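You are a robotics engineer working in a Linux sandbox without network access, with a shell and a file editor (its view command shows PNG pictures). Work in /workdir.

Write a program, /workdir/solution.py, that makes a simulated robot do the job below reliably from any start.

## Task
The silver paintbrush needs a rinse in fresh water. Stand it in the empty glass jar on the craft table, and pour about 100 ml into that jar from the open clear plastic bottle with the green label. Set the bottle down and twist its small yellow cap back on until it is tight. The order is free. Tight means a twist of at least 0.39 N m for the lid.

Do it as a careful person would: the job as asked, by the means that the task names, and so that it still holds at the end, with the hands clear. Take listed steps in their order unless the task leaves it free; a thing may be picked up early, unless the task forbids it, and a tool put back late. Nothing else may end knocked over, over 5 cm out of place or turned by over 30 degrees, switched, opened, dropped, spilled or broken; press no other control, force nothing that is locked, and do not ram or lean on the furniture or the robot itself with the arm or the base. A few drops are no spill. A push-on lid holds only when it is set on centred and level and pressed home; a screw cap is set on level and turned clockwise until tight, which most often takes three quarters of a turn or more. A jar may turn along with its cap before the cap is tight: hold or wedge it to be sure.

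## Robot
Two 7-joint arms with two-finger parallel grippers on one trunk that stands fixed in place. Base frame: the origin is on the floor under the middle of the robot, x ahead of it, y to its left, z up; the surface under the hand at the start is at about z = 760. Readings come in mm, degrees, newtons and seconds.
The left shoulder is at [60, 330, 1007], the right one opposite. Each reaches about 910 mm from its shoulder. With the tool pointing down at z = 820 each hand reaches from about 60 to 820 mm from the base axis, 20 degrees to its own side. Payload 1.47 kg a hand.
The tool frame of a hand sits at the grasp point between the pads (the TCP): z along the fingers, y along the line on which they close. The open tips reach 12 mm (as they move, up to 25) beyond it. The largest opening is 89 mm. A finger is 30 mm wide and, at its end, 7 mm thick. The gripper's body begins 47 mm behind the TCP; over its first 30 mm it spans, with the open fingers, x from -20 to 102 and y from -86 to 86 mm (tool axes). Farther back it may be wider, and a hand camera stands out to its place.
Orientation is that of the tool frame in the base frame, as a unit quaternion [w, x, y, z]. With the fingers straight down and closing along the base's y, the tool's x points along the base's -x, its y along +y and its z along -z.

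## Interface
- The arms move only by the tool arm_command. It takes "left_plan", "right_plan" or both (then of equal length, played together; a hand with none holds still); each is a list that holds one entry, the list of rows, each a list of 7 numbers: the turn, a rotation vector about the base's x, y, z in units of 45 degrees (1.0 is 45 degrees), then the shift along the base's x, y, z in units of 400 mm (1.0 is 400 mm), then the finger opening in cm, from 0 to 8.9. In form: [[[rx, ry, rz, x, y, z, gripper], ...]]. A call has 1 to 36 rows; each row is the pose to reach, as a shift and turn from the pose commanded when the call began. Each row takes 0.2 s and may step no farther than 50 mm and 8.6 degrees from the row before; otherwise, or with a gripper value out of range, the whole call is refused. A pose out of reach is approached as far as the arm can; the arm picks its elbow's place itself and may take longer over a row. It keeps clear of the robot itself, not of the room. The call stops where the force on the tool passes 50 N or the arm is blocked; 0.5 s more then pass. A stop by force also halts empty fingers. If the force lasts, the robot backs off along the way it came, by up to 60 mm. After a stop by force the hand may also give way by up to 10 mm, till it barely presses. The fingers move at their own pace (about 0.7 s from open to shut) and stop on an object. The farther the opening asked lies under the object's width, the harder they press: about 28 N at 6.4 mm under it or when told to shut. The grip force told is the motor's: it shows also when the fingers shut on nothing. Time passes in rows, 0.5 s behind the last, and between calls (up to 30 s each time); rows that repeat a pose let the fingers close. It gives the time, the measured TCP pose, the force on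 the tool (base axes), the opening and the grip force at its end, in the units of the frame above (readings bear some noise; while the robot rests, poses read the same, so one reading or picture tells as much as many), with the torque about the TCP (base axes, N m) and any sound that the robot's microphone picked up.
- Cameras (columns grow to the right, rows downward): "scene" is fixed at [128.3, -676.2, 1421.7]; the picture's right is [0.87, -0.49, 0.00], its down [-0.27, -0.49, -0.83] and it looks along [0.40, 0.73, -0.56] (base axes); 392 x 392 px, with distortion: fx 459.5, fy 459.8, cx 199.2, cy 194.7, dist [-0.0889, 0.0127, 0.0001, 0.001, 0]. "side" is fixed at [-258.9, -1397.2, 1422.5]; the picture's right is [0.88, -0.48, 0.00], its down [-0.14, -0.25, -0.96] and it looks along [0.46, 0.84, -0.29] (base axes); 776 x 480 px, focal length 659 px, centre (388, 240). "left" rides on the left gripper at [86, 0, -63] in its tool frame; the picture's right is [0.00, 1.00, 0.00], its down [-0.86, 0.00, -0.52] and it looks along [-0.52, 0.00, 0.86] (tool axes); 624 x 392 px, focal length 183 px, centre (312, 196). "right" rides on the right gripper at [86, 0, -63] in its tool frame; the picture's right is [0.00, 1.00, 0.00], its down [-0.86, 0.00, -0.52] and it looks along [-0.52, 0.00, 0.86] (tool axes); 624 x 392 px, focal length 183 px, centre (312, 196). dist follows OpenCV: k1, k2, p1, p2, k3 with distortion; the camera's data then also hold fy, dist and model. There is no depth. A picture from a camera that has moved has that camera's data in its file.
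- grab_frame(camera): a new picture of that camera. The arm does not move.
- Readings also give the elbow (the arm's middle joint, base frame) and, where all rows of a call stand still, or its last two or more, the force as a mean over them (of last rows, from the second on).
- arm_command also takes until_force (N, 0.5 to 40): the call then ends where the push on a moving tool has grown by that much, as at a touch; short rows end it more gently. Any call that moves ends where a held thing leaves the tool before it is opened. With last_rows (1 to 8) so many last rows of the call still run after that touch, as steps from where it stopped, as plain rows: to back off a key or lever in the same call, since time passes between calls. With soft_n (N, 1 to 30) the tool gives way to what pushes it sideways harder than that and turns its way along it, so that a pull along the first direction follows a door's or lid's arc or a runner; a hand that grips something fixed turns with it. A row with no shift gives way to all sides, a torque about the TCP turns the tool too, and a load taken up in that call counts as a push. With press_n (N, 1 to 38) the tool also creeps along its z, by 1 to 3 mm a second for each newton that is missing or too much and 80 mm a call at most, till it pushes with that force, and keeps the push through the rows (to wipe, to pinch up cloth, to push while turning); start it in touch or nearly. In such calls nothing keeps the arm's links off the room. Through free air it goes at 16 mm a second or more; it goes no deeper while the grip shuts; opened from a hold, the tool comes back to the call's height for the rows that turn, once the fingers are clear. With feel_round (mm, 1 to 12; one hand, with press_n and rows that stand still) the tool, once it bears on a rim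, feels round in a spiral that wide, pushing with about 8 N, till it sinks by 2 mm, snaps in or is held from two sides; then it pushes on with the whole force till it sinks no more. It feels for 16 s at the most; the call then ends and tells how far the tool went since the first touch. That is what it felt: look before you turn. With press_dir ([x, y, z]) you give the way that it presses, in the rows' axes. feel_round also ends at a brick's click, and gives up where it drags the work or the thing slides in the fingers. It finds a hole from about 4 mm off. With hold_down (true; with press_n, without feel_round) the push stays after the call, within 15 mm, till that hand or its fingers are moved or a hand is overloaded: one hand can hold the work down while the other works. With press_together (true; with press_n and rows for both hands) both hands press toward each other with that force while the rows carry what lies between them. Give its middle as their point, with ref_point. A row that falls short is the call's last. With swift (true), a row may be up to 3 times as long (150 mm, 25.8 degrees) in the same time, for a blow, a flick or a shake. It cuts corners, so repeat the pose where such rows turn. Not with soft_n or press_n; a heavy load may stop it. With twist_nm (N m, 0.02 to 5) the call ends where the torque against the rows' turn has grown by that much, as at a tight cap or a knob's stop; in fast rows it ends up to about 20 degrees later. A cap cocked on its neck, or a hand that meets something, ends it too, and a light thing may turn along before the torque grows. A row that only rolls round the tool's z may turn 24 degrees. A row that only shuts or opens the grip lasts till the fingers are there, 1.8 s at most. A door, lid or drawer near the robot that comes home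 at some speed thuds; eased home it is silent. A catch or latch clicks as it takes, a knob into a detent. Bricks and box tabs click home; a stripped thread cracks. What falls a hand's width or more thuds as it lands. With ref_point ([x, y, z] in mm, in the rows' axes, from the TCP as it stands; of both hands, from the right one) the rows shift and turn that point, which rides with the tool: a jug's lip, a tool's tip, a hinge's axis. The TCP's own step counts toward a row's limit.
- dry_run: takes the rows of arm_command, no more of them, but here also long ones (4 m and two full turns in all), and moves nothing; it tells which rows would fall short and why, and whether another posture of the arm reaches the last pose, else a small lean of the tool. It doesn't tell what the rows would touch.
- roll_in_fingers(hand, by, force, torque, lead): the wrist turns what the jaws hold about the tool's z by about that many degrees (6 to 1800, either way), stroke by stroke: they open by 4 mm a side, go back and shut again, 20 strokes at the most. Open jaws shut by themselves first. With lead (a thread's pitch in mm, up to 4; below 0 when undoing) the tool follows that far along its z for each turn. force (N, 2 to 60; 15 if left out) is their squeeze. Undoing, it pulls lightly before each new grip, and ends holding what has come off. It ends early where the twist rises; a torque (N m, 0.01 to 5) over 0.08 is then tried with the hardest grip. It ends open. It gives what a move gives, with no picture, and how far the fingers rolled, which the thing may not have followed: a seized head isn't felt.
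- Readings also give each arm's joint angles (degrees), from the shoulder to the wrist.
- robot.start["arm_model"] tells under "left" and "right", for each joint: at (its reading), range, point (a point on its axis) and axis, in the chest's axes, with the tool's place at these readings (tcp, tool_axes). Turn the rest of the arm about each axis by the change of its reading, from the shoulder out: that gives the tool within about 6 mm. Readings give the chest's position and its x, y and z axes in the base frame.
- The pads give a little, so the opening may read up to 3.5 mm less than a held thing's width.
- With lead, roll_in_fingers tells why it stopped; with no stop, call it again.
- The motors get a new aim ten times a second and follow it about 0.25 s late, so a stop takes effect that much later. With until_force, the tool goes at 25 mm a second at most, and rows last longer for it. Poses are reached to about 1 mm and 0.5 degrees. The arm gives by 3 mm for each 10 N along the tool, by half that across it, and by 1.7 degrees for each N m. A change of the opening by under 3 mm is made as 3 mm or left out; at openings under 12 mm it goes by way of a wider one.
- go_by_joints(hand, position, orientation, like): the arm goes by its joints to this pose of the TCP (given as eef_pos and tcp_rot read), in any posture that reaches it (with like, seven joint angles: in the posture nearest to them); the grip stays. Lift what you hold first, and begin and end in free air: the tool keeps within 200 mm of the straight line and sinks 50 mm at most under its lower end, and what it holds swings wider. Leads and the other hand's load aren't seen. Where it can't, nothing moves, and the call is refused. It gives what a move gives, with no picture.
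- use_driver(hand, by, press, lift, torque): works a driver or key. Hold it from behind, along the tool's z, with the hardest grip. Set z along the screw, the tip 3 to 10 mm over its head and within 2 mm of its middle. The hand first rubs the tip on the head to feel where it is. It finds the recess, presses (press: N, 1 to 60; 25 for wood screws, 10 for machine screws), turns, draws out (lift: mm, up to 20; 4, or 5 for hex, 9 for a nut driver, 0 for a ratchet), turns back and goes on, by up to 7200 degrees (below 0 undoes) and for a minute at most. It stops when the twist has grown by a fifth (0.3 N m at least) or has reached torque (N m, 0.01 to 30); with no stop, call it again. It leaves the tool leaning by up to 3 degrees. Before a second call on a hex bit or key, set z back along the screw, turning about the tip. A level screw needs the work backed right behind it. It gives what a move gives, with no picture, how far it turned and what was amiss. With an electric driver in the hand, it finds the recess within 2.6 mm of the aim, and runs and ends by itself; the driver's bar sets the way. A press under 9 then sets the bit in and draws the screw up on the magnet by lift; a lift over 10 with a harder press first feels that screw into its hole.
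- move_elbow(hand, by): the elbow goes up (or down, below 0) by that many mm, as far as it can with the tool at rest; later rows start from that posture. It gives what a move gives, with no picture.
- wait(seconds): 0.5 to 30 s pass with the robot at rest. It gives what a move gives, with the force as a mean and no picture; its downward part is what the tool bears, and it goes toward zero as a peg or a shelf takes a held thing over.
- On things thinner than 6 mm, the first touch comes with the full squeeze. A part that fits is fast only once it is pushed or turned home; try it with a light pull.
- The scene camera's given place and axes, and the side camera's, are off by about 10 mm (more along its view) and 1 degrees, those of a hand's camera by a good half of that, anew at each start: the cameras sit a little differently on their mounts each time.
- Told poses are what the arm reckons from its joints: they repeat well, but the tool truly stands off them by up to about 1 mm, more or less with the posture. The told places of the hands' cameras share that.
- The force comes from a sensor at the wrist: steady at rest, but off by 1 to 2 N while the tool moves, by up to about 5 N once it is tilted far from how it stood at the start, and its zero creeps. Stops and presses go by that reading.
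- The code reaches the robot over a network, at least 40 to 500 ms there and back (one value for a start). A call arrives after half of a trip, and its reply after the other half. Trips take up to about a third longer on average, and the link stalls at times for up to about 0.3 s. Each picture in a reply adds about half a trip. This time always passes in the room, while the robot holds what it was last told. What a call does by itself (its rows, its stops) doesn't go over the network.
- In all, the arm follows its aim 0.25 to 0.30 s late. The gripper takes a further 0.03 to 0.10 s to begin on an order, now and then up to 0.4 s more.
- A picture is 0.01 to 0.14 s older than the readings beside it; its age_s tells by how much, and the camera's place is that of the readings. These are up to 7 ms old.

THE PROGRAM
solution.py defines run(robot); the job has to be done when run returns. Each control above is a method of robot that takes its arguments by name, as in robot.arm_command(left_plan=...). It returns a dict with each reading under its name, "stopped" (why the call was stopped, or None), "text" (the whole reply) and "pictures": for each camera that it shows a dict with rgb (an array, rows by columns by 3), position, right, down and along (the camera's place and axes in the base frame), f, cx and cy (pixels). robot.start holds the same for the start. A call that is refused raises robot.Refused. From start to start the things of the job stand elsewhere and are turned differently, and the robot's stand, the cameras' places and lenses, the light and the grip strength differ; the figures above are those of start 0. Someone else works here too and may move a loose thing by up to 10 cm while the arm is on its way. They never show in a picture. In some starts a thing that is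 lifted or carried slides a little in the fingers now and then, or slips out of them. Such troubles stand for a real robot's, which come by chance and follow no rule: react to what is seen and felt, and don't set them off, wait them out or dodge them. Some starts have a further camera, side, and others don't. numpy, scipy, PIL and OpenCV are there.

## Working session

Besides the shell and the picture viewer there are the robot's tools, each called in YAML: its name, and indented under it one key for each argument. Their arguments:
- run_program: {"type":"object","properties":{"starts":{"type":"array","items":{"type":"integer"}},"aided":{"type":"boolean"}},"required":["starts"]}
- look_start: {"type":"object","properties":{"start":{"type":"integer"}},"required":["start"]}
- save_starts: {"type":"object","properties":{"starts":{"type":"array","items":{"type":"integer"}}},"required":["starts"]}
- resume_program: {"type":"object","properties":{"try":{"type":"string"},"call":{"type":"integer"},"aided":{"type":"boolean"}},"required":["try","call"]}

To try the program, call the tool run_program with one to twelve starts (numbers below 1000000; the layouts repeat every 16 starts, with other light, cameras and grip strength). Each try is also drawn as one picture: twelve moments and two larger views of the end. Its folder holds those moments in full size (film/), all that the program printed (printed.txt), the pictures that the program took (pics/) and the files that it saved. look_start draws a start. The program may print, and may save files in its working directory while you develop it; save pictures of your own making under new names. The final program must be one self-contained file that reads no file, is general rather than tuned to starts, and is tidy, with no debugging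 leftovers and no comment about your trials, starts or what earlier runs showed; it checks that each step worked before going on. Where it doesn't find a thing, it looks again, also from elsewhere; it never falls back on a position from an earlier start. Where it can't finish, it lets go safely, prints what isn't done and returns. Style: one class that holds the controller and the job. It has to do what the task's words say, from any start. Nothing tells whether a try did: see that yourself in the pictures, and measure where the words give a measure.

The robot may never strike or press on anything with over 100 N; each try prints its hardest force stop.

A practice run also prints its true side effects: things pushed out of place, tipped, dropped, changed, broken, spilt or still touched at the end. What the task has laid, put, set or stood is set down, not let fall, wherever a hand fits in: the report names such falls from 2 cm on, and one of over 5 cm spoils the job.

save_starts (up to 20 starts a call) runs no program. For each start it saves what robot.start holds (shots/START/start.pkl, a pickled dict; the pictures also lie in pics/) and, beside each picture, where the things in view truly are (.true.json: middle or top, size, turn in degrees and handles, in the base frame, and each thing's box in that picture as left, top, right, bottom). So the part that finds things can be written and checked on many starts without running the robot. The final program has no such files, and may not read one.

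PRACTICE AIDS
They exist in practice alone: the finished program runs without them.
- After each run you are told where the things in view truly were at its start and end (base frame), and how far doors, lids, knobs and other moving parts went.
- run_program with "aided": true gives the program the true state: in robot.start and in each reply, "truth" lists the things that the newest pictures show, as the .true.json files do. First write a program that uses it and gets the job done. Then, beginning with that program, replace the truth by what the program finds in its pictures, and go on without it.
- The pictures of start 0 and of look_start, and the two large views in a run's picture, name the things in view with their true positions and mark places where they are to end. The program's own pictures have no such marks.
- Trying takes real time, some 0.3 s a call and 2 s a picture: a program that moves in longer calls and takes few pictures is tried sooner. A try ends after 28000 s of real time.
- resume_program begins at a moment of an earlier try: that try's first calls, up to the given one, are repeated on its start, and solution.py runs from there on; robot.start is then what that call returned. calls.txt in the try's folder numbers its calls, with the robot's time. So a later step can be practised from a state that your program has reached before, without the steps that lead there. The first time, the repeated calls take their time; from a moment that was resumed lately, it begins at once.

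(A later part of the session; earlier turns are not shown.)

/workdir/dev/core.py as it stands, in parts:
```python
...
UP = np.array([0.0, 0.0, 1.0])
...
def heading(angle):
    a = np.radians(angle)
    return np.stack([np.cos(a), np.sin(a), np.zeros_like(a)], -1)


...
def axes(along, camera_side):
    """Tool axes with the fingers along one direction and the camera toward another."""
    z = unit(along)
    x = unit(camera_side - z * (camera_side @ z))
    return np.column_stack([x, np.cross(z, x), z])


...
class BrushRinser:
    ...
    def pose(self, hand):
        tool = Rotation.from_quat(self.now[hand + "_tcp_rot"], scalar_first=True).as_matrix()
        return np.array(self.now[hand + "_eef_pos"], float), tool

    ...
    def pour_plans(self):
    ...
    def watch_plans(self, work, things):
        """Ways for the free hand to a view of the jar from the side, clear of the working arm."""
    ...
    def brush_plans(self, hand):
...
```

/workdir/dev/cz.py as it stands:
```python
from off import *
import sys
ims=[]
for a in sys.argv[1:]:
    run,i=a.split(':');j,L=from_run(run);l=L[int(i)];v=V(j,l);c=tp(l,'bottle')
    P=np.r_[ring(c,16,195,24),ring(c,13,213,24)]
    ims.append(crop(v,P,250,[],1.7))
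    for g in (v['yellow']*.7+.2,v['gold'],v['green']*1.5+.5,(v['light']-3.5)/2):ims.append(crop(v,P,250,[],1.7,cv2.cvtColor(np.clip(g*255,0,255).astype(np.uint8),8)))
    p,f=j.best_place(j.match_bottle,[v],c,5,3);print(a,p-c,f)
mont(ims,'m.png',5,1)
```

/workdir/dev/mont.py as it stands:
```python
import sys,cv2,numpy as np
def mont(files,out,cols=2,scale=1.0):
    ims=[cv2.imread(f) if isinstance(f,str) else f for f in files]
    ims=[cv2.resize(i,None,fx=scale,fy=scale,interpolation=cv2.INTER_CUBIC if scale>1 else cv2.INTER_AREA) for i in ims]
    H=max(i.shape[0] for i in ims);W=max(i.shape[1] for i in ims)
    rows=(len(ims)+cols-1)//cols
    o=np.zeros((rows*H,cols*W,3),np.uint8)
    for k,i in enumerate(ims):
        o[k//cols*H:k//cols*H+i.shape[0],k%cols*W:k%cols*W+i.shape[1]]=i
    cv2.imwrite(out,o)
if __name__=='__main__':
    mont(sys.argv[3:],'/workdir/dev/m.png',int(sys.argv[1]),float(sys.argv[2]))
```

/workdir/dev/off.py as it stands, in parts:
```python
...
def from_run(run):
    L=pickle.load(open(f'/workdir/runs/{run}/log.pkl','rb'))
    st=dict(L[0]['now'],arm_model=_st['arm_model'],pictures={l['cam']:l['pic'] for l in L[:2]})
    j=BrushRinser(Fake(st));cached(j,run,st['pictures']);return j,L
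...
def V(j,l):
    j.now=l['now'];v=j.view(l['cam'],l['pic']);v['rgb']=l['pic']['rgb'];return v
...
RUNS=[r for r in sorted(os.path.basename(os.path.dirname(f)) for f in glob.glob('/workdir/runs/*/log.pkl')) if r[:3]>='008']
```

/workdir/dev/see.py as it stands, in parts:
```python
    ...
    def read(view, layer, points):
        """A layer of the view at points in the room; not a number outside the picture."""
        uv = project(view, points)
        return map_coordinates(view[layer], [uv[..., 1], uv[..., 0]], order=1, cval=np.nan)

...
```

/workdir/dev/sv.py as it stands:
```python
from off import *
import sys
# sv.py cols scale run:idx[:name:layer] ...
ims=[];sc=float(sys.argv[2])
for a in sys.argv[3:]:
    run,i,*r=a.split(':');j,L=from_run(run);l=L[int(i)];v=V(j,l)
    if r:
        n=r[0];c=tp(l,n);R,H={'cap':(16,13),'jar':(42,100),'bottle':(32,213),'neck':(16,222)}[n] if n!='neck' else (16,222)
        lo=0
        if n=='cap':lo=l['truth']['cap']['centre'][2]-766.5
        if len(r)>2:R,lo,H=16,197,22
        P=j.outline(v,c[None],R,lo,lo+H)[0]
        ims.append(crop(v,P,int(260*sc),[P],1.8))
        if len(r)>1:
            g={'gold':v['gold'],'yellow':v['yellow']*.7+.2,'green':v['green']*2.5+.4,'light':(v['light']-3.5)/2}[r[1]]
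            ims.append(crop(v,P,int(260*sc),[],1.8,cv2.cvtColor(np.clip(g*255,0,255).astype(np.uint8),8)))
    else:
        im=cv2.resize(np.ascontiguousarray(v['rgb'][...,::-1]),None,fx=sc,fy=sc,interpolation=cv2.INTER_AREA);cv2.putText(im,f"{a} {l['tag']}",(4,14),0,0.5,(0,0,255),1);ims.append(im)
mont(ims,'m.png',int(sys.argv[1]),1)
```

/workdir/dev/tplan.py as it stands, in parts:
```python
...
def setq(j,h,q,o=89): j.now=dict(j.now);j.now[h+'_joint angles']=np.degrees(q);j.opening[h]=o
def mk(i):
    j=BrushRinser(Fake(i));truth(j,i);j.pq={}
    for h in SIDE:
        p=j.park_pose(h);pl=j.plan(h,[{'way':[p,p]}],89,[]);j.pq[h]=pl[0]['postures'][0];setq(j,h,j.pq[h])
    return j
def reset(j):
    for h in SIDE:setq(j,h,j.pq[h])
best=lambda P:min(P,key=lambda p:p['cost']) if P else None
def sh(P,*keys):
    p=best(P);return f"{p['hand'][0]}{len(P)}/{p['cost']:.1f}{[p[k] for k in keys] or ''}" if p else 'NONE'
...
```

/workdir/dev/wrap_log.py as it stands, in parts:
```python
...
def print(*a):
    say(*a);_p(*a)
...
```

run_program:
  starts: [0,9,18,19,20,22,23,24]
  aided: true

```text
start 0: the program ran to its end; ended at 411 s after 212 calls; force stops 0; side effects: rinse jar was pushed out of place; picture: runs/016_start0/film.png
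truly, at the start (base frame, mm): round paintbrush middle [626.0, -52.0, 777.0], turned 90.0 degrees; rinse jar top [324.0, -156.0, 765.0], turned -31.0 degrees; water bottle middle [421.0, -47.0, 866.0], turned -77.0 degrees; rinsing jar middle [324.0, -156.0, 810.0], turned -31.0 degrees; lid middle [350.0, 70.0, 766.0], turned -90.0 degrees
truly, at the end (base frame, mm): round paintbrush middle [307.0, -202.0, 852.0], turned 119.0 degrees; rinse jar top [297.0, -180.0, 765.0], turned -64.0 degrees; water bottle middle [414.0, -41.0, 866.0], turned -75.0 degrees; rinsing jar middle [297.0, -180.0, 810.0], turned -64.0 degrees; sponge middle [515.0, 420.0, 776.0]; lid middle [414.0, -41.0, 970.0], turned -6.0 degrees; happy birthday stamp middle [525.0, -520.0, 774.0], turned -86.0 degrees
! pour 25 45.3 the jar is not where it was ['watch_jar', 'confirm']
poured 96 t 411.2 calls 212 looks 53

start 9: the program ran to its end; ended at 647 s after 284 calls; force stops 0; side effects: none; picture: runs/016_start9/film.png
truly, at the start (base frame, mm): round paintbrush middle [626.0, 49.0, 777.0], turned 90.0 degrees; rinse jar top [257.0, -64.0, 765.0], turned -158.0 degrees; water bottle middle [555.0, -40.0, 866.0], turned 97.0 degrees; rinsing jar middle [257.0, -64.0, 810.0], turned -158.0 degrees; lid middle [350.0, 170.0, 766.0], turned -90.0 degrees; sepia paint pan middle [571.0, 233.0, 774.0], turned -60.0 degrees; black paint pan middle [598.0, 185.0, 774.0], turned -60.0 degrees; rust paint pan middle [544.0, 280.0, 774.0], turned -60.0 degrees; balloon card middle [596.0, 62.0, 760.0], turned -90.0 degrees; white paint pan middle [626.0, 137.0, 774.0], turned -60.0 degrees; ochre paint pan middle [517.0, 328.0, 773.0], turned -60.0 degrees
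truly, at the end (base frame, mm): round paintbrush middle [308.0, -73.0, 852.0], turned 60.0 degrees; rinse jar top [321.0, -54.0, 765.0], turned -158.0 degrees; water bottle middle [552.0, -47.0, 866.0], turned 105.0 degrees; rinsing jar middle [321.0, -54.0, 810.0], turned -158.0 degrees; happy birthday stamp middle [525.0, -420.0, 774.0], turned -86.0 degrees; sponge middle [515.0, 520.0, 776.0]; ochre paint pan middle [517.0, 328.0, 773.0], turned -60.0 degrees
! pour 18 28.0 the bottle is not where it was ['take', 'confirm']
! pour 31 47.1 the bottle is not where it was ['take', 'confirm']
! pour 58 114.6 the jar is not where it was ['watch_jar', 'confirm']
! pour 84 165.2 the bottle is not where it was ['take', 'confirm']
! close_bottle 208 435.2 the right hand fell short ['seat_cap', 'go']
poured 112 t 647.1 calls 284 looks 64

start 18: the program ran to its end; ended at 433 s after 229 calls; force stops 0; side effects: none; picture: runs/016_start18/film.png
truly, at the start (base frame, mm): round paintbrush middle [626.0, -2.0, 777.0], turned 90.0 degrees; rinse jar top [322.0, -28.0, 765.0], turned 83.0 degrees; water bottle middle [332.0, 218.0, 866.0], turned -143.0 degrees; rinsing jar middle [322.0, -28.0, 810.0], turned 83.0 degrees; lid middle [350.0, 120.0, 766.0], turned -90.0 degrees; balloon card middle [596.0, 12.0, 760.0], turned -90.0 degrees
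truly, at the end (base frame, mm): round paintbrush middle [241.0, 53.0, 852.0], turned -60.0 degrees; rinse jar top [257.0, 36.0, 765.0], turned 82.0 degrees; water bottle middle [328.0, 213.0, 866.0], turned -135.0 degrees; rinsing jar middle [257.0, 36.0, 810.0], turned 82.0 degrees; lid middle [328.0, 213.0, 970.0], turned 4.0 degrees; sponge middle [515.0, 470.0, 776.0]; happy birthday stamp middle [525.0, -470.0, 774.0], turned -86.0 degrees
! pour 27 54.9 the jar is not where it was ['watch_jar', 'confirm']
poured 114 t 433.4 calls 229 looks 60

start 19: the program ran to its end; ended at 372 s after 190 calls; force stops 0; side effects: none; picture: runs/016_start19/film.png
truly, at the start (base frame, mm): round paintbrush middle [626.0, -51.0, 777.0], turned 90.0 degrees; rinse jar top [400.0, -385.0, 765.0], turned 172.0 degrees; water bottle middle [221.0, -104.0, 866.0], turned -107.0 degrees; rinsing jar middle [400.0, -385.0, 810.0], turned 172.0 degrees; lid middle [350.0, 70.0, 766.0], turned -90.0 degrees; balloon card middle [596.0, -38.0, 760.0], turned -90.0 degrees; black paint pan middle [598.0, 85.0, 774.0], turned -60.0 degrees; sepia paint pan middle [571.0, 133.0, 774.0], turned -60.0 degrees; white paint pan middle [626.0, 37.0, 774.0], turned -60.0 degrees; rust paint pan middle [544.0, 180.0, 774.0], turned -60.0 degrees; indigo paint pan middle [635.0, 106.0, 774.0], turned -60.0 degrees
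truly, at the end (base frame, mm): round paintbrush middle [394.0, -408.0, 852.0], turned 81.0 degrees; rinse jar top [400.0, -385.0, 765.0], turned 172.0 degrees; water bottle middle [220.0, -103.0, 866.0], turned -105.0 degrees; rinsing jar middle [400.0, -385.0, 810.0], turned 172.0 degrees; lid middle [220.0, -103.0, 970.0], turned 11.0 degrees; sponge middle [515.0, 420.0, 776.0]; happy birthday stamp middle [525.0, -520.0, 774.0], turned -86.0 degrees
poured 106 t 371.7 calls 190 looks 52

start 20: the program ran to its end; ended at 356 s after 179 calls; force stops 0; side effects: none; picture: runs/016_start20/film.png
truly, at the start (base frame, mm): round paintbrush middle [676.0, -51.0, 777.0], turned 90.0 degrees; rinse jar top [306.0, -317.0, 765.0], turned 71.0 degrees; water bottle middle [379.0, -12.0, 866.0], turned -51.0 degrees; rinsing jar middle [306.0, -317.0, 810.0], turned 71.0 degrees; lid middle [400.0, 70.0, 766.0], turned -90.0 degrees; ochre paint pan middle [567.0, 228.0, 773.0], turned -60.0 degrees; rust paint pan middle [594.0, 180.0, 774.0], turned -60.0 degrees; sepia paint pan middle [621.0, 133.0, 774.0], turned -60.0 degrees; black paint pan middle [648.0, 85.0, 774.0], turned -60.0 degrees; cobalt paint pan middle [604.0, 249.0, 773.0], turned -60.0 degrees; violet paint pan middle [631.0, 201.0, 774.0], turned -60.0 degrees; navy paint pan middle [658.0, 154.0, 774.0], turned -60.0 degrees
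truly, at the end (base frame, mm): round paintbrush middle [300.0, -340.0, 852.0], turned 80.0 degrees; rinse jar top [306.0, -317.0, 765.0], turned 71.0 degrees; water bottle middle [377.0, -12.0, 866.0], turned -49.0 degrees; rinsing jar middle [306.0, -317.0, 810.0], turned 71.0 degrees; lid middle [377.0, -12.0, 970.0], turned 1.0 degrees
poured 108 t 356.0 calls 179 looks 47

start 22: the program did not end by itself; ended at 37 s after 22 calls; force stops 0; side effects: water bottle is still touched; picture: runs/016_start22/film.png
truly, at the start (base frame, mm): round paintbrush middle [626.0, -51.0, 777.0], turned 90.0 degrees; rinse jar top [264.0, -340.0, 765.0], turned 90.0 degrees; water bottle middle [263.0, 13.0, 866.0], turned -48.0 degrees; rinsing jar middle [264.0, -340.0, 810.0], turned 90.0 degrees; lid middle [350.0, 70.0, 766.0], turned -90.0 degrees; sepia paint pan middle [571.0, 133.0, 774.0], turned -60.0 degrees; rust paint pan middle [544.0, 180.0, 774.0], turned -60.0 degrees; black paint pan middle [598.0, 85.0, 774.0], turned -60.0 degrees; ochre paint pan middle [517.0, 228.0, 773.0], turned -60.0 degrees; white paint pan middle [626.0, 37.0, 774.0], turned -60.0 degrees; balloon card middle [596.0, -38.0, 760.0], turned -90.0 degrees; navy paint pan middle [608.0, 154.0, 774.0], turned -60.0 degrees; violet paint pan middle [581.0, 201.0, 774.0], turned -60.0 degrees; indigo paint pan middle [635.0, 106.0, 774.0], turned -60.0 degrees; cobalt paint pan middle [554.0, 249.0, 773.0], turned -60.0 degrees; watercolour box middle [623.0, 162.0, 770.0], turned -60.0 degrees
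truly, at the end (base frame, mm): round paintbrush middle [626.0, -51.0, 777.0], turned 90.0 degrees; rinse jar top [264.0, -340.0, 765.0], turned 90.0 degrees; water bottle middle [314.0, -392.0, 1005.0], turned -51.0 degrees; rinsing jar middle [264.0, -340.0, 810.0], turned 90.0 degrees; happy birthday stamp middle [525.0, -520.0, 774.0], turned -86.0 degrees; blank card middle [595.0, -385.0, 762.0], turned -92.0 degrees; thank you stamp middle [585.0, -525.0, 774.0], turned -96.0 degrees; pink craft mat middle [605.0, -494.0, 761.0], turned -90.0 degrees; clear yay stamp middle [556.0, -618.0, 764.0], turned -94.0 degrees; ink blending tool middle [660.0, -530.0, 793.0], turned -90.0 degrees; sponge middle [515.0, 420.0, 776.0]; clear smile stamp middle [552.0, -666.0, 764.0], turned -94.0 degrees; clear for you stamp middle [602.0, -621.0, 764.0], turned -94.0 degrees; clear stamp sheet middle [600.0, -645.0, 762.0], turned -94.0 degrees

start 23: the program ran to its end; ended at 366 s after 187 calls; force stops 0; side effects: none; picture: runs/016_start23/film.png
truly, at the start (base frame, mm): round paintbrush middle [676.0, -2.0, 777.0], turned 90.0 degrees; rinse jar top [350.0, -198.0, 765.0], turned 133.0 degrees; water bottle middle [424.0, -17.0, 866.0], turned 94.0 degrees; rinsing jar middle [350.0, -198.0, 810.0], turned 133.0 degrees; lid middle [400.0, 120.0, 766.0], turned -90.0 degrees
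truly, at the end (base frame, mm): round paintbrush middle [342.0, -176.0, 852.0], turned -78.0 degrees; rinse jar top [350.0, -198.0, 765.0], turned 133.0 degrees; water bottle middle [423.0, -17.0, 866.0], turned 96.0 degrees; rinsing jar middle [350.0, -198.0, 810.0], turned 133.0 degrees
poured 108 t 365.7 calls 187 looks 51

start 24: the program ran to its end; ended at 371 s after 190 calls; force stops 0; side effects: none; picture: runs/016_start24/film.png
truly, at the start (base frame, mm): round paintbrush middle [626.0, 49.0, 777.0], turned 90.0 degrees; rinse jar top [359.0, -322.0, 765.0], turned 80.0 degrees; water bottle middle [396.0, 290.0, 866.0], turned -25.0 degrees; rinsing jar middle [359.0, -322.0, 810.0], turned 80.0 degrees; lid middle [350.0, 170.0, 766.0], turned -90.0 degrees; balloon card middle [596.0, 62.0, 760.0], turned -90.0 degrees
truly, at the end (base frame, mm): round paintbrush middle [338.0, -334.0, 852.0], turned 22.0 degrees; rinse jar top [359.0, -322.0, 765.0], turned 80.0 degrees; water bottle middle [395.0, 293.0, 866.0], turned -29.0 degrees; rinsing jar middle [359.0, -322.0, 810.0], turned 80.0 degrees; lid middle [395.0, 293.0, 970.0], turned 2.0 degrees; happy birthday stamp middle [525.0, -420.0, 774.0], turned -86.0 degrees; sponge middle [515.0, 520.0, 776.0]; ochre paint pan middle [517.0, 328.0, 773.0], turned -60.0 degrees
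poured 108 t 370.5 calls 190 looks 52
```

```bash
cd /workdir/runs; cat 016_start22/printed.txt | tail; tail -5 016_start22/out.txt; tail -3 016_start22/calls.txt | cut -c1-200; python - <<'E'
import pickle
L=pickle.load(open('016_start23/log.pkl','rb'))
for k,v in L[-1]['truth'].items():print(k,v)
print([o for o in L[-1]['seen'] if 'jar' in o['name'] or 'water' in o['name']])
E
sed -n 1,75p 016_start0/out.txt | cut -c1-150
```

```text
      T bottle [262.0, 12.0, 1005.0] yaw -51.0 tilt 0
   LOOK 4 right bottle_has_slid<bring
21 arm r 36.8 [309.6, -387.2, 982.1] F [0.4, 1.5, -2.6] w 60.1  
      T bottle [314.0, -392.0, 1005.0] yaw -51.0 tilt 0
   LOOK 5 right bottle_has_slid<bring
20 32.3 s grab_frame
21 36.8 s arm_command
22 36.9 s grab_frame
brush {'name': 'round paintbrush', 'centre': [342.0, -176.0, 852.0], 'size': [213.0, 11.0, 11.0], 'yaw': -78.0, 'tilt': 55, 'foot_top_z': [762.0, 942.0]}
bottle {'name': 'water bottle', 'centre': [423.0, -17.0, 866.0], 'size': [64.0, 64.0, 213.0], 'yaw': 96.0, 'tilt': 0, 'foot_top_z': [760.0, 973.0]}
jar {'name': 'rinsing jar', 'centre': [350.0, -198.0, 810.0], 'size': [86.0, 86.0, 100.0], 'yaw': 133.0, 'tilt': 0, 'foot_top_z': [760.0, 860.0]}
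cap {'name': 'lid', 'centre': [423.0, -17.0, 970.0], 'size': [32.0, 32.0, 13.0], 'yaw': 1.0, 'tilt': 0, 'foot_top_z': [964.0, 977.0]}
[{'name': 'rinse jar', 'top': [350.0, -198.0, 765.0], 'size': [60.0, 60.0], 'yaw': 133.0}, {'name': 'water bottle', 'centre': [423.0, -17.0, 866.0], 'size': [64.0, 64.0, 213.0], 'yaw': 96.0, 'tilt': 0, 'foot_top_z': [760.0, 973.0]}, {'name': 'rinsing jar', 'centre': [350.0, -198.0, 810.0], 'size': [86.0, 86.0, 100.0], 'yaw': 133.0, 'tilt': 0, 'foot_top_z': [760.0, 860.0]}]
      T brush [626.0, -52.0, 777.0] yaw 90.0 tilt 10
      T bottle [421.0, -47.0, 866.0] yaw -77.0 tilt 0
      T jar [324.0, -156.0, 810.0] yaw -31.0 tilt 0
      T cap [350.0, 70.0, 766.0] yaw -90.0 tilt 0
     fit jar [ 323.6 -156.8] [88. 93.] err [-0.4 -0.8]
     fit bottle [422.  -48.4] [56. 84.] err [ 1.  -1.4]
     fit cap [350.4  68.8] [47. 63.] err [ 0.4 -1.2]
1 arm r 3.4 [351.9, -169.6, 1205.3] F [-0.1, -0.1, 0.1] w 88.8  
2 arm r 4.3 [351.9, -169.6, 1205.3] F [0.1, 0.0, 0.1] w 88.8  
3 go_ r 6.1 [310.1, -419.9, 1149.3] F [0.4, 0.1, 0.2] w 88.8  
5 arm r 7.1 [309.5, -420.5, 1150.1] F [0.2, 0.4, 0.0] w 88.8  
6 arm l 8.0 [382.4, 84.4, 1188.8] F [-0.2, 0.0, 0.2] w 88.8  
7 arm l 8.9 [382.4, 84.4, 1188.8] F [-0.3, 0.2, 0.0] w 88.8  
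8 go_ l 10.9 [310.0, 420.0, 1149.4] F [0.3, 0.1, -0.3] w 88.8  
10 arm l 12.0 [309.8, 419.9, 1149.8] F [-0.1, -0.3, -0.3] w 88.8  
== STEP pour 12.0
11 go_ r 15.3 [462.0, -117.5, 1091.8] F [0.7, -0.6, -0.4] w 88.8  
   LOOK 2 right confirm<take
     fit bottle [419.  -47.4] [82.] err [-2.  -0.4]
14 arm r 16.7 [461.8, -117.7, 1092.0] F [0.7, -0.5, -0.2] w 88.8  
15 arm r 22.9 [447.1, -96.2, 956.8] F [0.2, -0.5, 0.2] w 88.8  
   LOOK 3 right confirm<take
     fit bottle [420.  -46.4] [117.] err [-1.   0.6]
17 arm r 29.3 [417.2, -42.1, 841.5] F [0.4, -0.4, 0.4] w 88.8  
18 arm r 31.2 [417.3, -42.1, 842.0] F [0.5, -0.4, 0.4] w 58.4  
19 arm r 33.3 [417.5, -42.4, 982.3] F [0.0, -0.3, -3.2] w 58.4  
      T bottle [424.0, -54.0, 945.0] yaw -75.0 tilt 5
   LOOK 4 right bottle_has_slid<bring
21 arm r 36.1 [356.9, -215.5, 982.0] F [0.8, -0.2, -3.2] w 58.4  
      T bottle [364.0, -227.0, 946.0] yaw -75.0 tilt 5
      T jar [297.0, -181.0, 810.0] yaw -64.0 tilt 0
   LOOK 5 right bottle_has_slid<bring
23 go_ l 45.3 [263.1, -146.2, 1050.1] F [-0.1, -0.3, 0.5] w 88.8  
   LOOK 6 left confirm<watch_jar
     fit jar [ 297.4 -179.7] [80.] err [0.4 1.3]
! pour 25 45.3 the jar is not where it was ['watch_jar', 'confirm']
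26 arm l 46.8 [263.1, -146.2, 1050.1] F [-0.1, -0.1, 0.3] w 88.8  
27 arm l 47.7 [263.1, -146.2, 1050.1] F [-0.1, 0.1, 0.4] w 88.8  
28 go_ l 50.0 [310.0, 420.5, 1149.6] F [-0.2, -0.3, 0.4] w 88.8  
30 arm l 51.0 [310.3, 420.1, 1149.8] F [-0.1, -0.3, 0.1] w 88.8  
31 arm r 53.3 [419.0, -41.6, 981.8] F [1.1, -1.2, -3.5] w 58.4  
      T bottle [425.0, -53.0, 945.0] yaw -75.0 tilt 4
32 arm r 58.3 [417.4, -41.8, 905.1] F [0.4, -0.4, -0.5] w 58.4 stopped in row 22 (right hand): the force on the tool changed by as much as was asked; 
      T bottle [424.0, -53.0, 868.0] yaw -75.0 tilt 4
33 arm r 59.5 [417.4, -42.1, 905.0] F [0.7, -0.3, -2.5] w 58.4 stopped in row 2 (right hand): the force on the tool changed by as much as was asked; t
34 arm r 60.5 [417.5, -42.1, 905.0] F [0.6, -0.5, -0.1] w 88.8  
      T bottle [420.0, -47.0, 866.0] yaw -75.0 tilt 0
35 arm r 63.6 [462.3, -118.2, 1091.9] F [0.4, -0.8, -0.1] w 88.8  
36 go_ r 65.6 [308.9, -420.3, 1150.1] F [0.4, 0.1, 0.4] w 88.8  
38 arm r 66.6 [310.3, -420.1, 1150.3] F [0.7, -0.1, 0.2] w 88.8  
== STEP pour 66.6
39 go_ r 68.8 [329.7, -260.8, 1069.9] F [0.1, 0.0, -0.1] w 88.8  
   LOOK 7 right find<pour
42 go_ r 70.8 [310.0, -420.7, 1150.5] F [0.2, 0.4, 0.0] w 88.8  
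     fit jar [ 297.7 -181.6] [78.] err [ 0.7 -1.6]
44 go_ r 74.2 [459.7, -116.2, 1092.1] F [0.4, -0.7, 0.4] w 88.8  
   LOOK 8 right confirm<take
     fit bottle [418.2 -47.4] [78.] err [-1.8 -0.4]
47 arm r 76.3 [460.2, -115.9, 1092.0] F [0.4, -0.8, 0.1] w 88.8  
48 arm r 82.5 [446.4, -96.4, 956.8] F [0.6, -0.5, 0.5] w 88.8  
   LOOK 9 right confirm<take
     fit bottle [418.2 -46.4] [114.] err [-1.8  0.6]
50 arm r 88.9 [416.2, -41.9, 841.8] F [0.8, -0.5, 0.2] w 88.8  
51 arm r 90.8 [416.0, -41.7, 842.1] F [1.0, -0.7, 0.4] w 58.4  
52 arm r 92.8 [415.7, -42.7, 981.9] F [0.3, -0.2, -3.2] w 58.4  
      T bottle [419.0, -48.0, 1007.0] yaw -75.0 tilt 0
   LOOK 10 right bottle_has_slid<bring
54 arm r 95.9 [344.5, -229.2, 982.1] F [-0.4, -1.0, -3.1] w 58.4  
      T bottle [349.0, -233.0, 1007.0] yaw -60.0 tilt 0
   LOOK 11 right bottle_has_slid<bring
56 go_ l 105.5 [240.9, -159.6, 1049.8] F [-0.5, -0.5, -0.3] w 88.8  
   LOOK 12 left confirm<watch_jar
     fit jar [ 297.8 -179.7] [82.] err [0.8 0.3]
59 arm l 113.7 [240.5, -160.1, 874.1] F [-0.6, -0.1, 0.0] w 88.8  
   LOOK 13 left confirm<watch_jar
```

```bash
cd /workdir/dev; python sv.py 2 1 016_start0:4 016_start0:10; cat > t4.py <<'E'
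exec(open('tplan.py').read().split("if __name__")[0])
import resource
j=mk(6);t=time.time();P=j.pour_plans();print(resource.getrusage(0).ru_maxrss/1e3,time.time()-t);p=best(P);setq(j,p['hand'],p['postures'][4],0);t=time.time();W=j.watch_plans(p,['jar']);print(resource.getrusage(0).ru_maxrss/1e3,time.time()-t,sh(P),sh(W))
reset(j);t=time.time();B=j.brush_plans('right');print(resource.getrusage(0).ru_maxrss/1e3,time.time()-t,sh(B))
E
python t4.py; free -m; dmesg 2>/dev/null | tail -3
```

```text
125.776 1.0126237869262695
1278.116 6.359398365020752 r192/2.6 l490/8.6
1278.116 7.233144283294678 r1568/1.2
               total        used        free      shared  buff/cache   available
Mem:            3984         384        3255          13         567        3599
Swap:              0           0           0
```

View /workdir/dev/m.png

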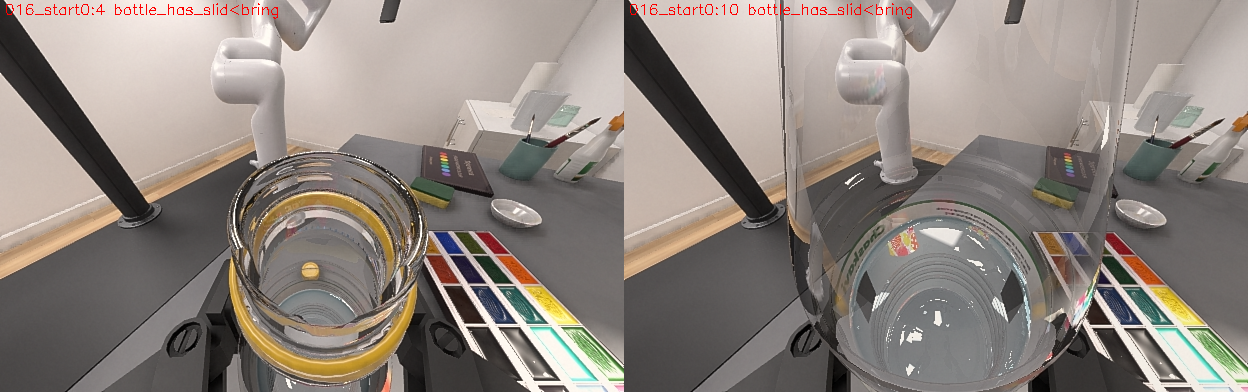

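```bash
cd /workdir/dev; cat > ev5.py <<'E'
from off import *
def score(j,v,hand,xs,arc,zs=np.arange(30,106,1.5)):
    place,tool=j.pose(hand)
    frame = tool @ axes(heading(0) - 0.12 * UP, UP).T
    middles = np.array(list(product(xs, range(-6, 7, 2), zs)))
    arc = heading(arc)
    on, *off = (j.read(v, "gold", place + (middles[:, None] + radius * arc + rise * UP) @ frame.T) for radius, rise in ((15.5, 0), (19, -5), (11, 6)))
    s=np.nan_to_num(on - np.maximum(*off)).mean(1);return round(float(s.max()),2),middles[s.argmax()]
neg=[]
for run in RUNS:
    j,L=from_run(run)
    for i,l in enumerate(L):
        if l['tag'] not in('bottle in hand','bottle_has_slid<bring'):continue
        v=V(j,l);h=l['cam'];p,R=j.pose(h);d=(R@axes(heading(0)-.12*UP,UP).T).T@(np.array(l['truth']['bottle']['centre'])-p)
        a=score(j,v,h,range(-23,14,2),np.arange(90,271,12));b=score(j,v,h,range(-41,24,2),np.arange(90,271,12));c=score(j,v,h,range(-41,24,2),np.arange(0,360,12))
        g=v['gold'][:,170:455];area=int((g>0.6).sum())
        if d[2]<12:print(run,i,d.round(),a,b,c,area)
        else:neg.append([a[0],b[0],c[0],area,d[2]])
neg=np.array(neg);print(len(neg),np.percentile(neg,[0,50,90,97,100],axis=0))
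E
python ev5.py
```

```text
011_start12 9 [-8.  0. 10.] (1.0, array([  3. ,   4. , 103.5])) (1.0, array([  3. ,   4. , 103.5])) (0.99, array([ -1.,  -2., 102.])) 5541
011_start12 14 [-13.  -0. -33.] (0.44, array([-23. ,   0. ,  37.5])) (0.81, array([-29.,   0.,  54.])) (0.42, array([-29. ,   0. ,  52.5])) 1590
012_start9 15 [-7.  1. -9.] (0.99, array([11., -2., 78.])) (0.99, array([11., -2., 78.])) (0.5, array([13. ,  2. , 76.5])) 3911
016_start0 4 [-12.  -0. -37.] (0.29, array([-19. ,   0. ,  52.5])) (0.29, array([-19. ,   0. ,  52.5])) (0.26, array([-19. ,   0. ,  55.5])) 5301
016_start0 5 [-13.  -1. -37.] (0.32, array([-19.,   0.,  57.])) (0.32, array([-19.,   0.,  57.])) (0.28, array([-19. ,   0. ,  55.5])) 5088
62 [[  0.     0.01   0.     0.    17.1 ]
 [  0.04   0.06   0.03  23.5   24.12]
 [  0.09   0.11   0.06 302.9   25.  ]
 [  0.12   0.19   0.11 424.91  25.81]
 [  0.27   0.29   0.18 545.    25.97]]
```

```bash
cd /workdir/runs; for d in 015_start0 015_start5 016_start{0,9,18,19,20,23,24}; do echo $d $(grep -E "water|^[0-9]+ arm" $d/out.txt | awk '/arm/{t=$4} /water/{if($2>0)printf "%s:%s ",t,$2}'); done; grep -n -B3 -A3 '^!' 016_start9/out.txt | cut -c1-150
```

```text
015_start0 82.0:27.5 83.4:37.5 84.8:38.8 86.1:46.2 87.5:62.5 88.9:63.8 90.2:55.0 91.6:71.2 93.0:75.0 94.3:83.8 95.7:93.8 99.5:93.8
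015_start5 86.5:26.2 88.1:31.2 89.8:36.2 91.5:42.5 93.2:56.2 94.8:60.0 96.5:67.5 98.2:70.0 99.8:83.8 101.5:96.2 105.4:101.2
016_start0 154.9:35.0 156.2:41.2 157.7:45.0 159.1:51.2 160.5:61.2 161.9:66.2 163.2:67.5 164.8:72.5 166.1:93.8 169.7:96.2
016_start9 282.9:13.8 284.9:25.0 286.9:27.5 289.0:28.8 291.0:46.2 293.0:55.0 295.0:56.2 297.1:65.0 299.1:73.8 301.2:80.0 303.3:93.8 305.4:103.8 309.6:112.5
016_start18 170.4:13.8 171.7:20.0 173.0:33.8 174.3:37.5 175.6:43.8 176.8:40.0 178.1:58.8 179.4:58.8 180.7:70.0 182.0:77.5 183.3:68.8 184.5:80.0 185.8:85.0 187.1:88.8 188.4:105.0 192.0:113.8
016_start19 90.0:11.2 91.2:12.5 92.3:26.2 93.5:36.2 94.7:41.2 95.8:42.5 97.0:55.0 98.2:55.0 99.4:60.0 100.8:70.0 101.9:77.5 103.1:78.8 104.3:81.2 105.5:87.5 106.6:98.8 110.0:106.2
016_start20 94.7:21.2 96.3:32.5 97.9:35.0 99.5:38.8 101.0:46.2 102.6:52.5 104.2:60.0 105.8:66.2 107.3:67.5 108.9:70.0 110.5:80.0 112.1:96.2 116.2:107.5
016_start23 100.5:20.0 101.9:27.5 103.4:33.8 104.9:37.5 106.4:43.8 107.8:55.0 109.3:61.2 110.8:60.0 112.3:75.0 113.8:73.8 115.3:86.2 116.8:91.2 118.2:96.2 122.0:107.5
016_start24 103.2:13.8 104.6:15.0 106.0:20.0 107.4:38.8 108.8:47.5 110.2:51.2 111.8:61.2 113.2:65.0 114.6:68.8 116.1:70.0 117.5:73.8 118.9:86.2 120.3:97.5 124.1:107.5
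22-16 go_ r 28.0 [556.8, -120.7, 1091.9] F [-0.1, 0.5, -0.1] w 88.8  
23-   LOOK 3 right confirm<take
24-     fit bottle [603.2 -71.6] [26.] err [ 48.2 -31.6]
25:! pour 18 28.0 the bottle is not where it was ['take', 'confirm']
26-19 arm r 30.3 [556.7, -120.8, 1091.9] F [-0.1, 0.3, 0.0] w 88.8  
27-20 arm r 31.5 [556.7, -120.8, 1091.9] F [-0.2, 0.3, -0.1] w 88.8  
28-21 go_ r 34.1 [309.8, -420.6, 1150.7] F [0.0, 0.4, 0.0] w 88.8  
--
35-29 go_ r 47.1 [555.9, -118.7, 1092.0] F [0.1, 0.4, 0.5] w 88.8  
36-   LOOK 5 right confirm<take
37-     fit bottle [602.6 -70.4] [27.] err [ 47.6 -30.4]
38:! pour 31 47.1 the bottle is not where it was ['take', 'confirm']
39-32 arm r 49.4 [556.0, -119.1, 1092.2] F [0.1, 0.2, 0.2] w 88.8  
40-33 arm r 50.6 [556.0, -119.1, 1092.2] F [0.1, 0.3, 0.1] w 88.8  
41-34 go_ r 53.3 [309.4, -419.8, 1150.3] F [0.2, 0.3, 0.2] w 88.8  
--
67-      T jar [321.0, -54.0, 810.0] yaw -158.0 tilt 0
68-   LOOK 12 right confirm<watch_jar
69-     fit jar [322.9 -50.4] [59.] err [1.9 3.6]
70:! pour 58 114.6 the jar is not where it was ['watch_jar', 'confirm']
71-59 arm r 116.4 [304.0, -145.1, 828.3] F [0.3, 0.5, 0.3] w 88.8  
72-60 arm r 119.8 [303.6, -145.0, 1050.5] F [0.2, 0.4, 0.3] w 88.8  
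73-61 go_ r 121.6 [309.5, -421.4, 1150.5] F [0.4, -0.1, 0.1] w 88.8  
--
94-82 go_ r 165.2 [554.3, -118.4, 1091.9] F [-0.8, 0.9, 0.6] w 88.8  
95-   LOOK 15 right confirm<take
96-     fit bottle [555.2 -42.4] [33.] err [ 1.2 -0.4]
97:! pour 84 165.2 the bottle is not where it was ['take', 'confirm']
98-85 arm r 167.5 [554.8, -118.9, 1091.6] F [-0.2, 0.6, 0.5] w 88.8  
99-86 arm r 168.7 [554.8, -118.9, 1091.6] F [-0.2, 0.6, 0.5] w 88.8  
100-87 go_ r 174.2 [310.1, -420.6, 1149.8] F [0.0, 0.5, 0.7] w 88.8  
--
305-      T bottle [553.0, -47.0, 867.0] yaw 105.0 tilt 0
306-      T cap [553.0, -48.0, 973.0] yaw -89.0 tilt 0
307-208 arm r 435.2 [551.0, -58.3, 1093.7] F [0.2, 0.3, 0.2] w 50.4  
308:! close_bottle 208 435.2 the right hand fell short ['seat_cap', 'go']
309-209 arm r 436.4 [551.0, -58.4, 1093.9] F [0.2, 0.3, 0.4] w 50.4  
310-210 arm r 439.1 [550.0, -59.0, 1191.9] F [0.3, 0.5, 0.4] w 50.4  
311-211 go_ r 442.1 [309.9, -419.9, 1149.6] F [0.1, 0.3, 0.8] w 50.4  
```

```bash
cd /workdir/dev; python sv.py 2 1 016_start9:2 016_start9:3; cp m.png m1.png; python cz.py 016_start9:3 016_start9:15; python -c "
import cv2,numpy as np
a=cv2.imread('m1.png');b=cv2.imread('m.png');w=min(a.shape[1],b.shape[1]);cv2.imwrite('m.png',np.vstack([a[:,:w],b[:,:w]]))"; sed -n 12,66p ../runs/016_start9/out.txt | grep -A1 LOOK | grep -v '^--' | cut -c1-100
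```

```text
016_start9:3 [0.6 0.4 0. ] [0.22]
016_start9:15 [ 1.  -0.4  0. ] [0.33]
   LOOK 2 left find<pour
14 go_ l 22.7 [310.0, 420.4, 1150.0] F [0.1, 0.1, -0.1] w 88.8  
   LOOK 3 right confirm<take
     fit bottle [603.2 -71.6] [26.] err [ 48.2 -31.6]
   LOOK 4 right find<pour
27 go_ r 42.0 [309.6, -420.3, 1150.0] F [0.3, 0.3, 0.2] w 88.8  
   LOOK 5 right confirm<take
     fit bottle [602.6 -70.4] [27.] err [ 47.6 -30.4]
   LOOK 6 right find<pour
40 go_ r 65.8 [310.3, -420.0, 1149.8] F [0.2, 0.3, 0.1] w 88.8  
   LOOK 7 left confirm<take
     fit bottle [555.6 -38.6] [97.] err [0.6 1.4]
   LOOK 8 left confirm<take
     fit bottle [554.6 -39. ] [106.] err [-0.4  1. ]
   LOOK 9 left bottle_has_slid<bring
52 arm l 95.1 [304.0, -15.8, 982.0] F [0.5, -0.8, -3.9] w 59.7  
   LOOK 10 left bottle_has_slid<bring
54 go_ r 103.7 [303.6, -144.2, 1049.7] F [0.2, 0.5, 0.3] w 88.8  
   LOOK 11 right confirm<watch_jar
     fit jar [256.6 -62.6] [83.] err [-0.4  1.4]
```

View /workdir/dev/m.png

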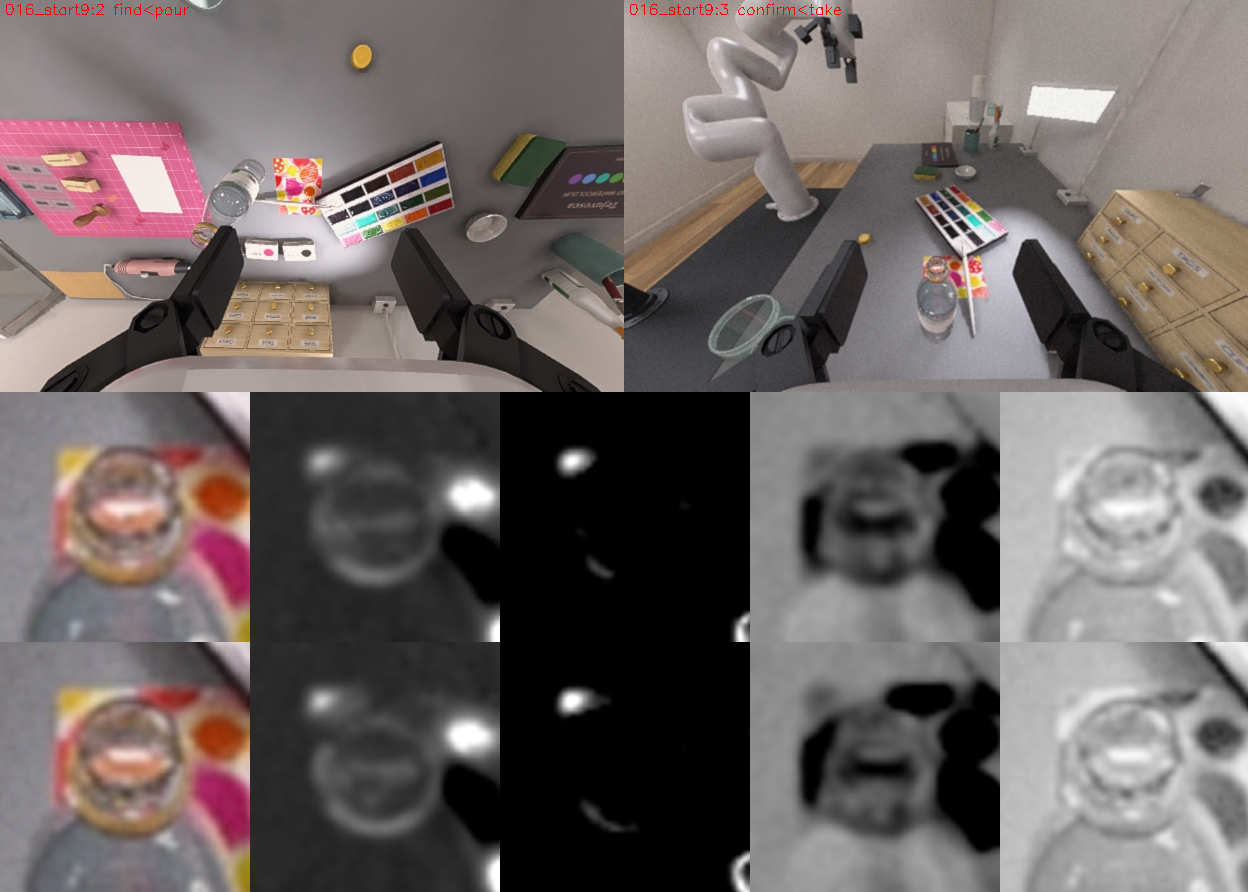

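```bash
cd /workdir/runs; grep -B12 -A1 '^!' 016_start18/out.txt | cut -c1-130; grep -B7 '^! pour 58' 016_start9/out.txt | cut -c1-130; for d in 016_start{0,9,18,19,20,23,24}; do echo $d; grep -E "fit brush|rol |T brush.*tilt 5" $d/out.txt | cut -c1-170; done
```

```text
      T bottle [331.0, 218.0, 1006.0] yaw -143.0 tilt 0
   LOOK 4 left bottle_has_slid<bring
21 arm l 36.3 [353.1, 33.9, 982.2] F [0.0, 0.1, -3.4] w 60.1  
      T bottle [356.0, 38.0, 1006.0] yaw -143.0 tilt 0
   LOOK 5 left bottle_has_slid<bring
23 go_ r 45.0 [387.0, -91.4, 1050.0] F [0.1, -0.3, -0.1] w 88.9  
   LOOK 6 right confirm<watch_jar
     fit jar [320.3 -27.7] [80.] err [-1.7  0.3]
26 arm r 54.9 [386.8, -91.5, 828.2] F [0.3, -0.4, -0.1] w 88.9  
      T jar [257.0, 36.0, 810.0] yaw 82.0 tilt 0
   LOOK 7 right confirm<watch_jar
     fit jar [250.3  38.3] [83.] err [-6.7  2.3]
! pour 27 54.9 the jar is not where it was ['watch_jar', 'confirm']
28 arm r 56.0 [386.9, -91.5, 828.3] F [0.2, -0.3, 0.2] w 88.9  
54 go_ r 103.7 [303.6, -144.2, 1049.7] F [0.2, 0.5, 0.3] w 88.8  
   LOOK 11 right confirm<watch_jar
     fit jar [256.6 -62.6] [83.] err [-0.4  1.4]
57 arm r 114.6 [304.0, -145.2, 828.2] F [0.1, 0.5, 0.2] w 88.8  
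      T jar [321.0, -54.0, 810.0] yaw -158.0 tilt 0
   LOOK 12 right confirm<watch_jar
     fit jar [322.9 -50.4] [59.] err [1.9 3.6]
! pour 58 114.6 the jar is not where it was ['watch_jar', 'confirm']
016_start0
164 rol r 299.5 [413.4, -40.7, 991.1] F [-0.1, -0.3, 0.1] w 47.2 the twist at the wrist rose to the torque asked for ['fingers rolled: 246.0', 'strokes: 4']
     fit brush [ 630.2 -150.5  762. ] [ 2.6 99.6  8.7] [79.3]
     fit brush [ 624.1 -153.4  762. ] [ 4.9 99.5  8.7] [88.]
     fit brush [ 628.6 -139.4  762. ] [-7.1 96.3 25.9] [62.8 73.4]
     fit brush [ 624.4 -159.6  762. ] [ 1.7 99.6  8.7] [94.]
     fit brush [ 625.6 -159.   762. ] [ 0.3 99.1 13.1] [ 0.  86.5 88.2]
      T brush [309.0, -202.0, 857.0] yaw 120.0 tilt 59
      T brush [307.0, -202.0, 852.0] yaw 119.0 tilt 56
016_start9
236 rol r 529.4 [551.5, -45.9, 991.4] F [0.2, 0.5, 0.1] w 47.7 the twist at the wrist rose to the torque asked for ['fingers rolled: 243.0', 'strokes: 4']
     fit brush [629.8 -52.4 762. ] [ 4.  99.5  8.7] [93.5]
     fit brush [627.4 -58.4 762. ] [ 2.1 99.6  8.7] [96.8]
     fit brush [629.3 -52.2 762. ] [-1.7 98.3 18.2] [91.  90.1]
     fit brush [626.6 -59.3 762. ] [ 1.7 99.6  8.7] [84.8]
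     fit brush [627.9 -54.2 762. ] [-0.5 98.3 18.2] [68.2 91.  78.3]
      T brush [308.0, -73.0, 852.0] yaw 60.0 tilt 57
016_start18
181 rol l 319.0 [328.2, 213.3, 991.0] F [0.1, -0.1, -0.1] w 47.2 the twist at the wrist rose to the torque asked for ['fingers rolled: 262.0', 'strokes: 4']
     fit brush [ 627.4 -101.6  762. ] [ 3.1 99.6  8.7] [89.4]
     fit brush [627.3 -89.9 762. ] [ 4.9 99.5  8.7] [88.1]
     fit brush [ 626.8 -101.5  762. ] [ 3.6 99.4 10.5] [88.6 88.3]
     fit brush [ 626.7 -110.1  762. ] [ 0.2 99.6  8.7] [92.5]
     fit brush [ 627.1 -102.3  762. ] [ 1.  99.1 13.1] [87.5 84.3 77.8]
      T brush [241.0, 53.0, 852.0] yaw -60.0 tilt 56
016_start19
142 rol l 262.9 [222.5, -103.7, 990.9] F [0.0, -0.1, -0.2] w 47.2 the twist at the wrist rose to the torque asked for ['fingers rolled: 245.0', 'strokes: 4']
     fit brush [ 629.4 -145.   762. ] [ 3.8 99.5  8.7] [91.2]
     fit brush [ 627.  -153.8  762. ] [ 4.  99.5  8.7] [88.6]
     fit brush [ 630.2 -147.5  762. ] [-3.8 98.3 18.2] [92.4 77.9]
     fit brush [ 626.5 -160.6  762. ] [ 1.2 99.6  8.7] [92.4]
     fit brush [ 628.9 -155.8  762. ] [-0.9 98.8 15.6] [66.3 81.4 81.8]
      T brush [394.0, -408.0, 852.0] yaw 81.0 tilt 55
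016_start20
131 rol r 250.8 [376.9, -11.5, 990.3] F [-0.3, 0.1, 0.4] w 46.2 the twist at the wrist rose to the torque asked for ['fingers rolled: 251.0', 'strokes: 4']
     fit brush [ 682.7 -135.6  762. ] [ 1.7 99.6  8.7] [78.7]
     fit brush [ 677.3 -145.7  762. ] [ 4.  99.5  8.7] [94.9]
     fit brush [ 678.3 -152.2  762. ] [ 3.  99.4 10.5] [56.8 90.9]
     fit brush [ 676.3 -157.   762. ] [ 1.7 99.6  8.7] [87.6]
     fit brush [ 677.8 -156.6  762. ] [ 0.7 99.1 13.1] [42.3 95.6 83.3]
      T brush [299.0, -343.0, 860.0] yaw 80.0 tilt 59
      T brush [300.0, -340.0, 852.0] yaw 80.0 tilt 55
016_start23
139 rol l 254.4 [423.6, -17.2, 990.4] F [0.2, 0.3, 0.0] w 46.2 the twist at the wrist rose to the torque asked for ['fingers rolled: 239.0', 'strokes: 4']
     fit brush [680.5 -90.4 762. ] [ 3.7 99.6  8.7] [91.1]
     fit brush [ 679.9 -104.4  762. ] [ 2.6 99.6  8.7] [94.5]
     fit brush [679.8 -90.  762. ] [ 3.6 99.4 10.5] [91.5 88.9]
     fit brush [ 677.9 -109.9  762. ] [-0.7 99.6  8.7] [93.7]
     fit brush [679.5 -94.3 762. ] [-0.3 98.8 15.6] [71.8 88.3 63.8]
      T brush [342.0, -176.0, 852.0] yaw -78.0 tilt 55
016_start24
142 rol l 258.6 [394.8, 294.1, 991.1] F [-0.2, 0.6, -0.2] w 46.4 the twist at the wrist rose to the torque asked for ['fingers rolled: 243.0', 'strokes: 4']
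     fit brush [629.3 -42.8 762. ] [ 3.  99.6  8.7] [93.8]
     fit brush [630.7 -45.6 762. ] [ 0.9 99.6  8.7] [84.9]
     fit brush [630.8 -41.4 762. ] [-0.3 99.5 10.5] [88.9 82.1]
     fit brush [626.2 -59.6 762. ] [ 0.3 99.6  8.7] [92.4]
     fit brush [628.5 -55.4 762. ] [-0.9 98.8 15.6] [64.3 89.5 88. ]
      T brush [338.0, -334.0, 852.0] yaw 22.0 tilt 55
```

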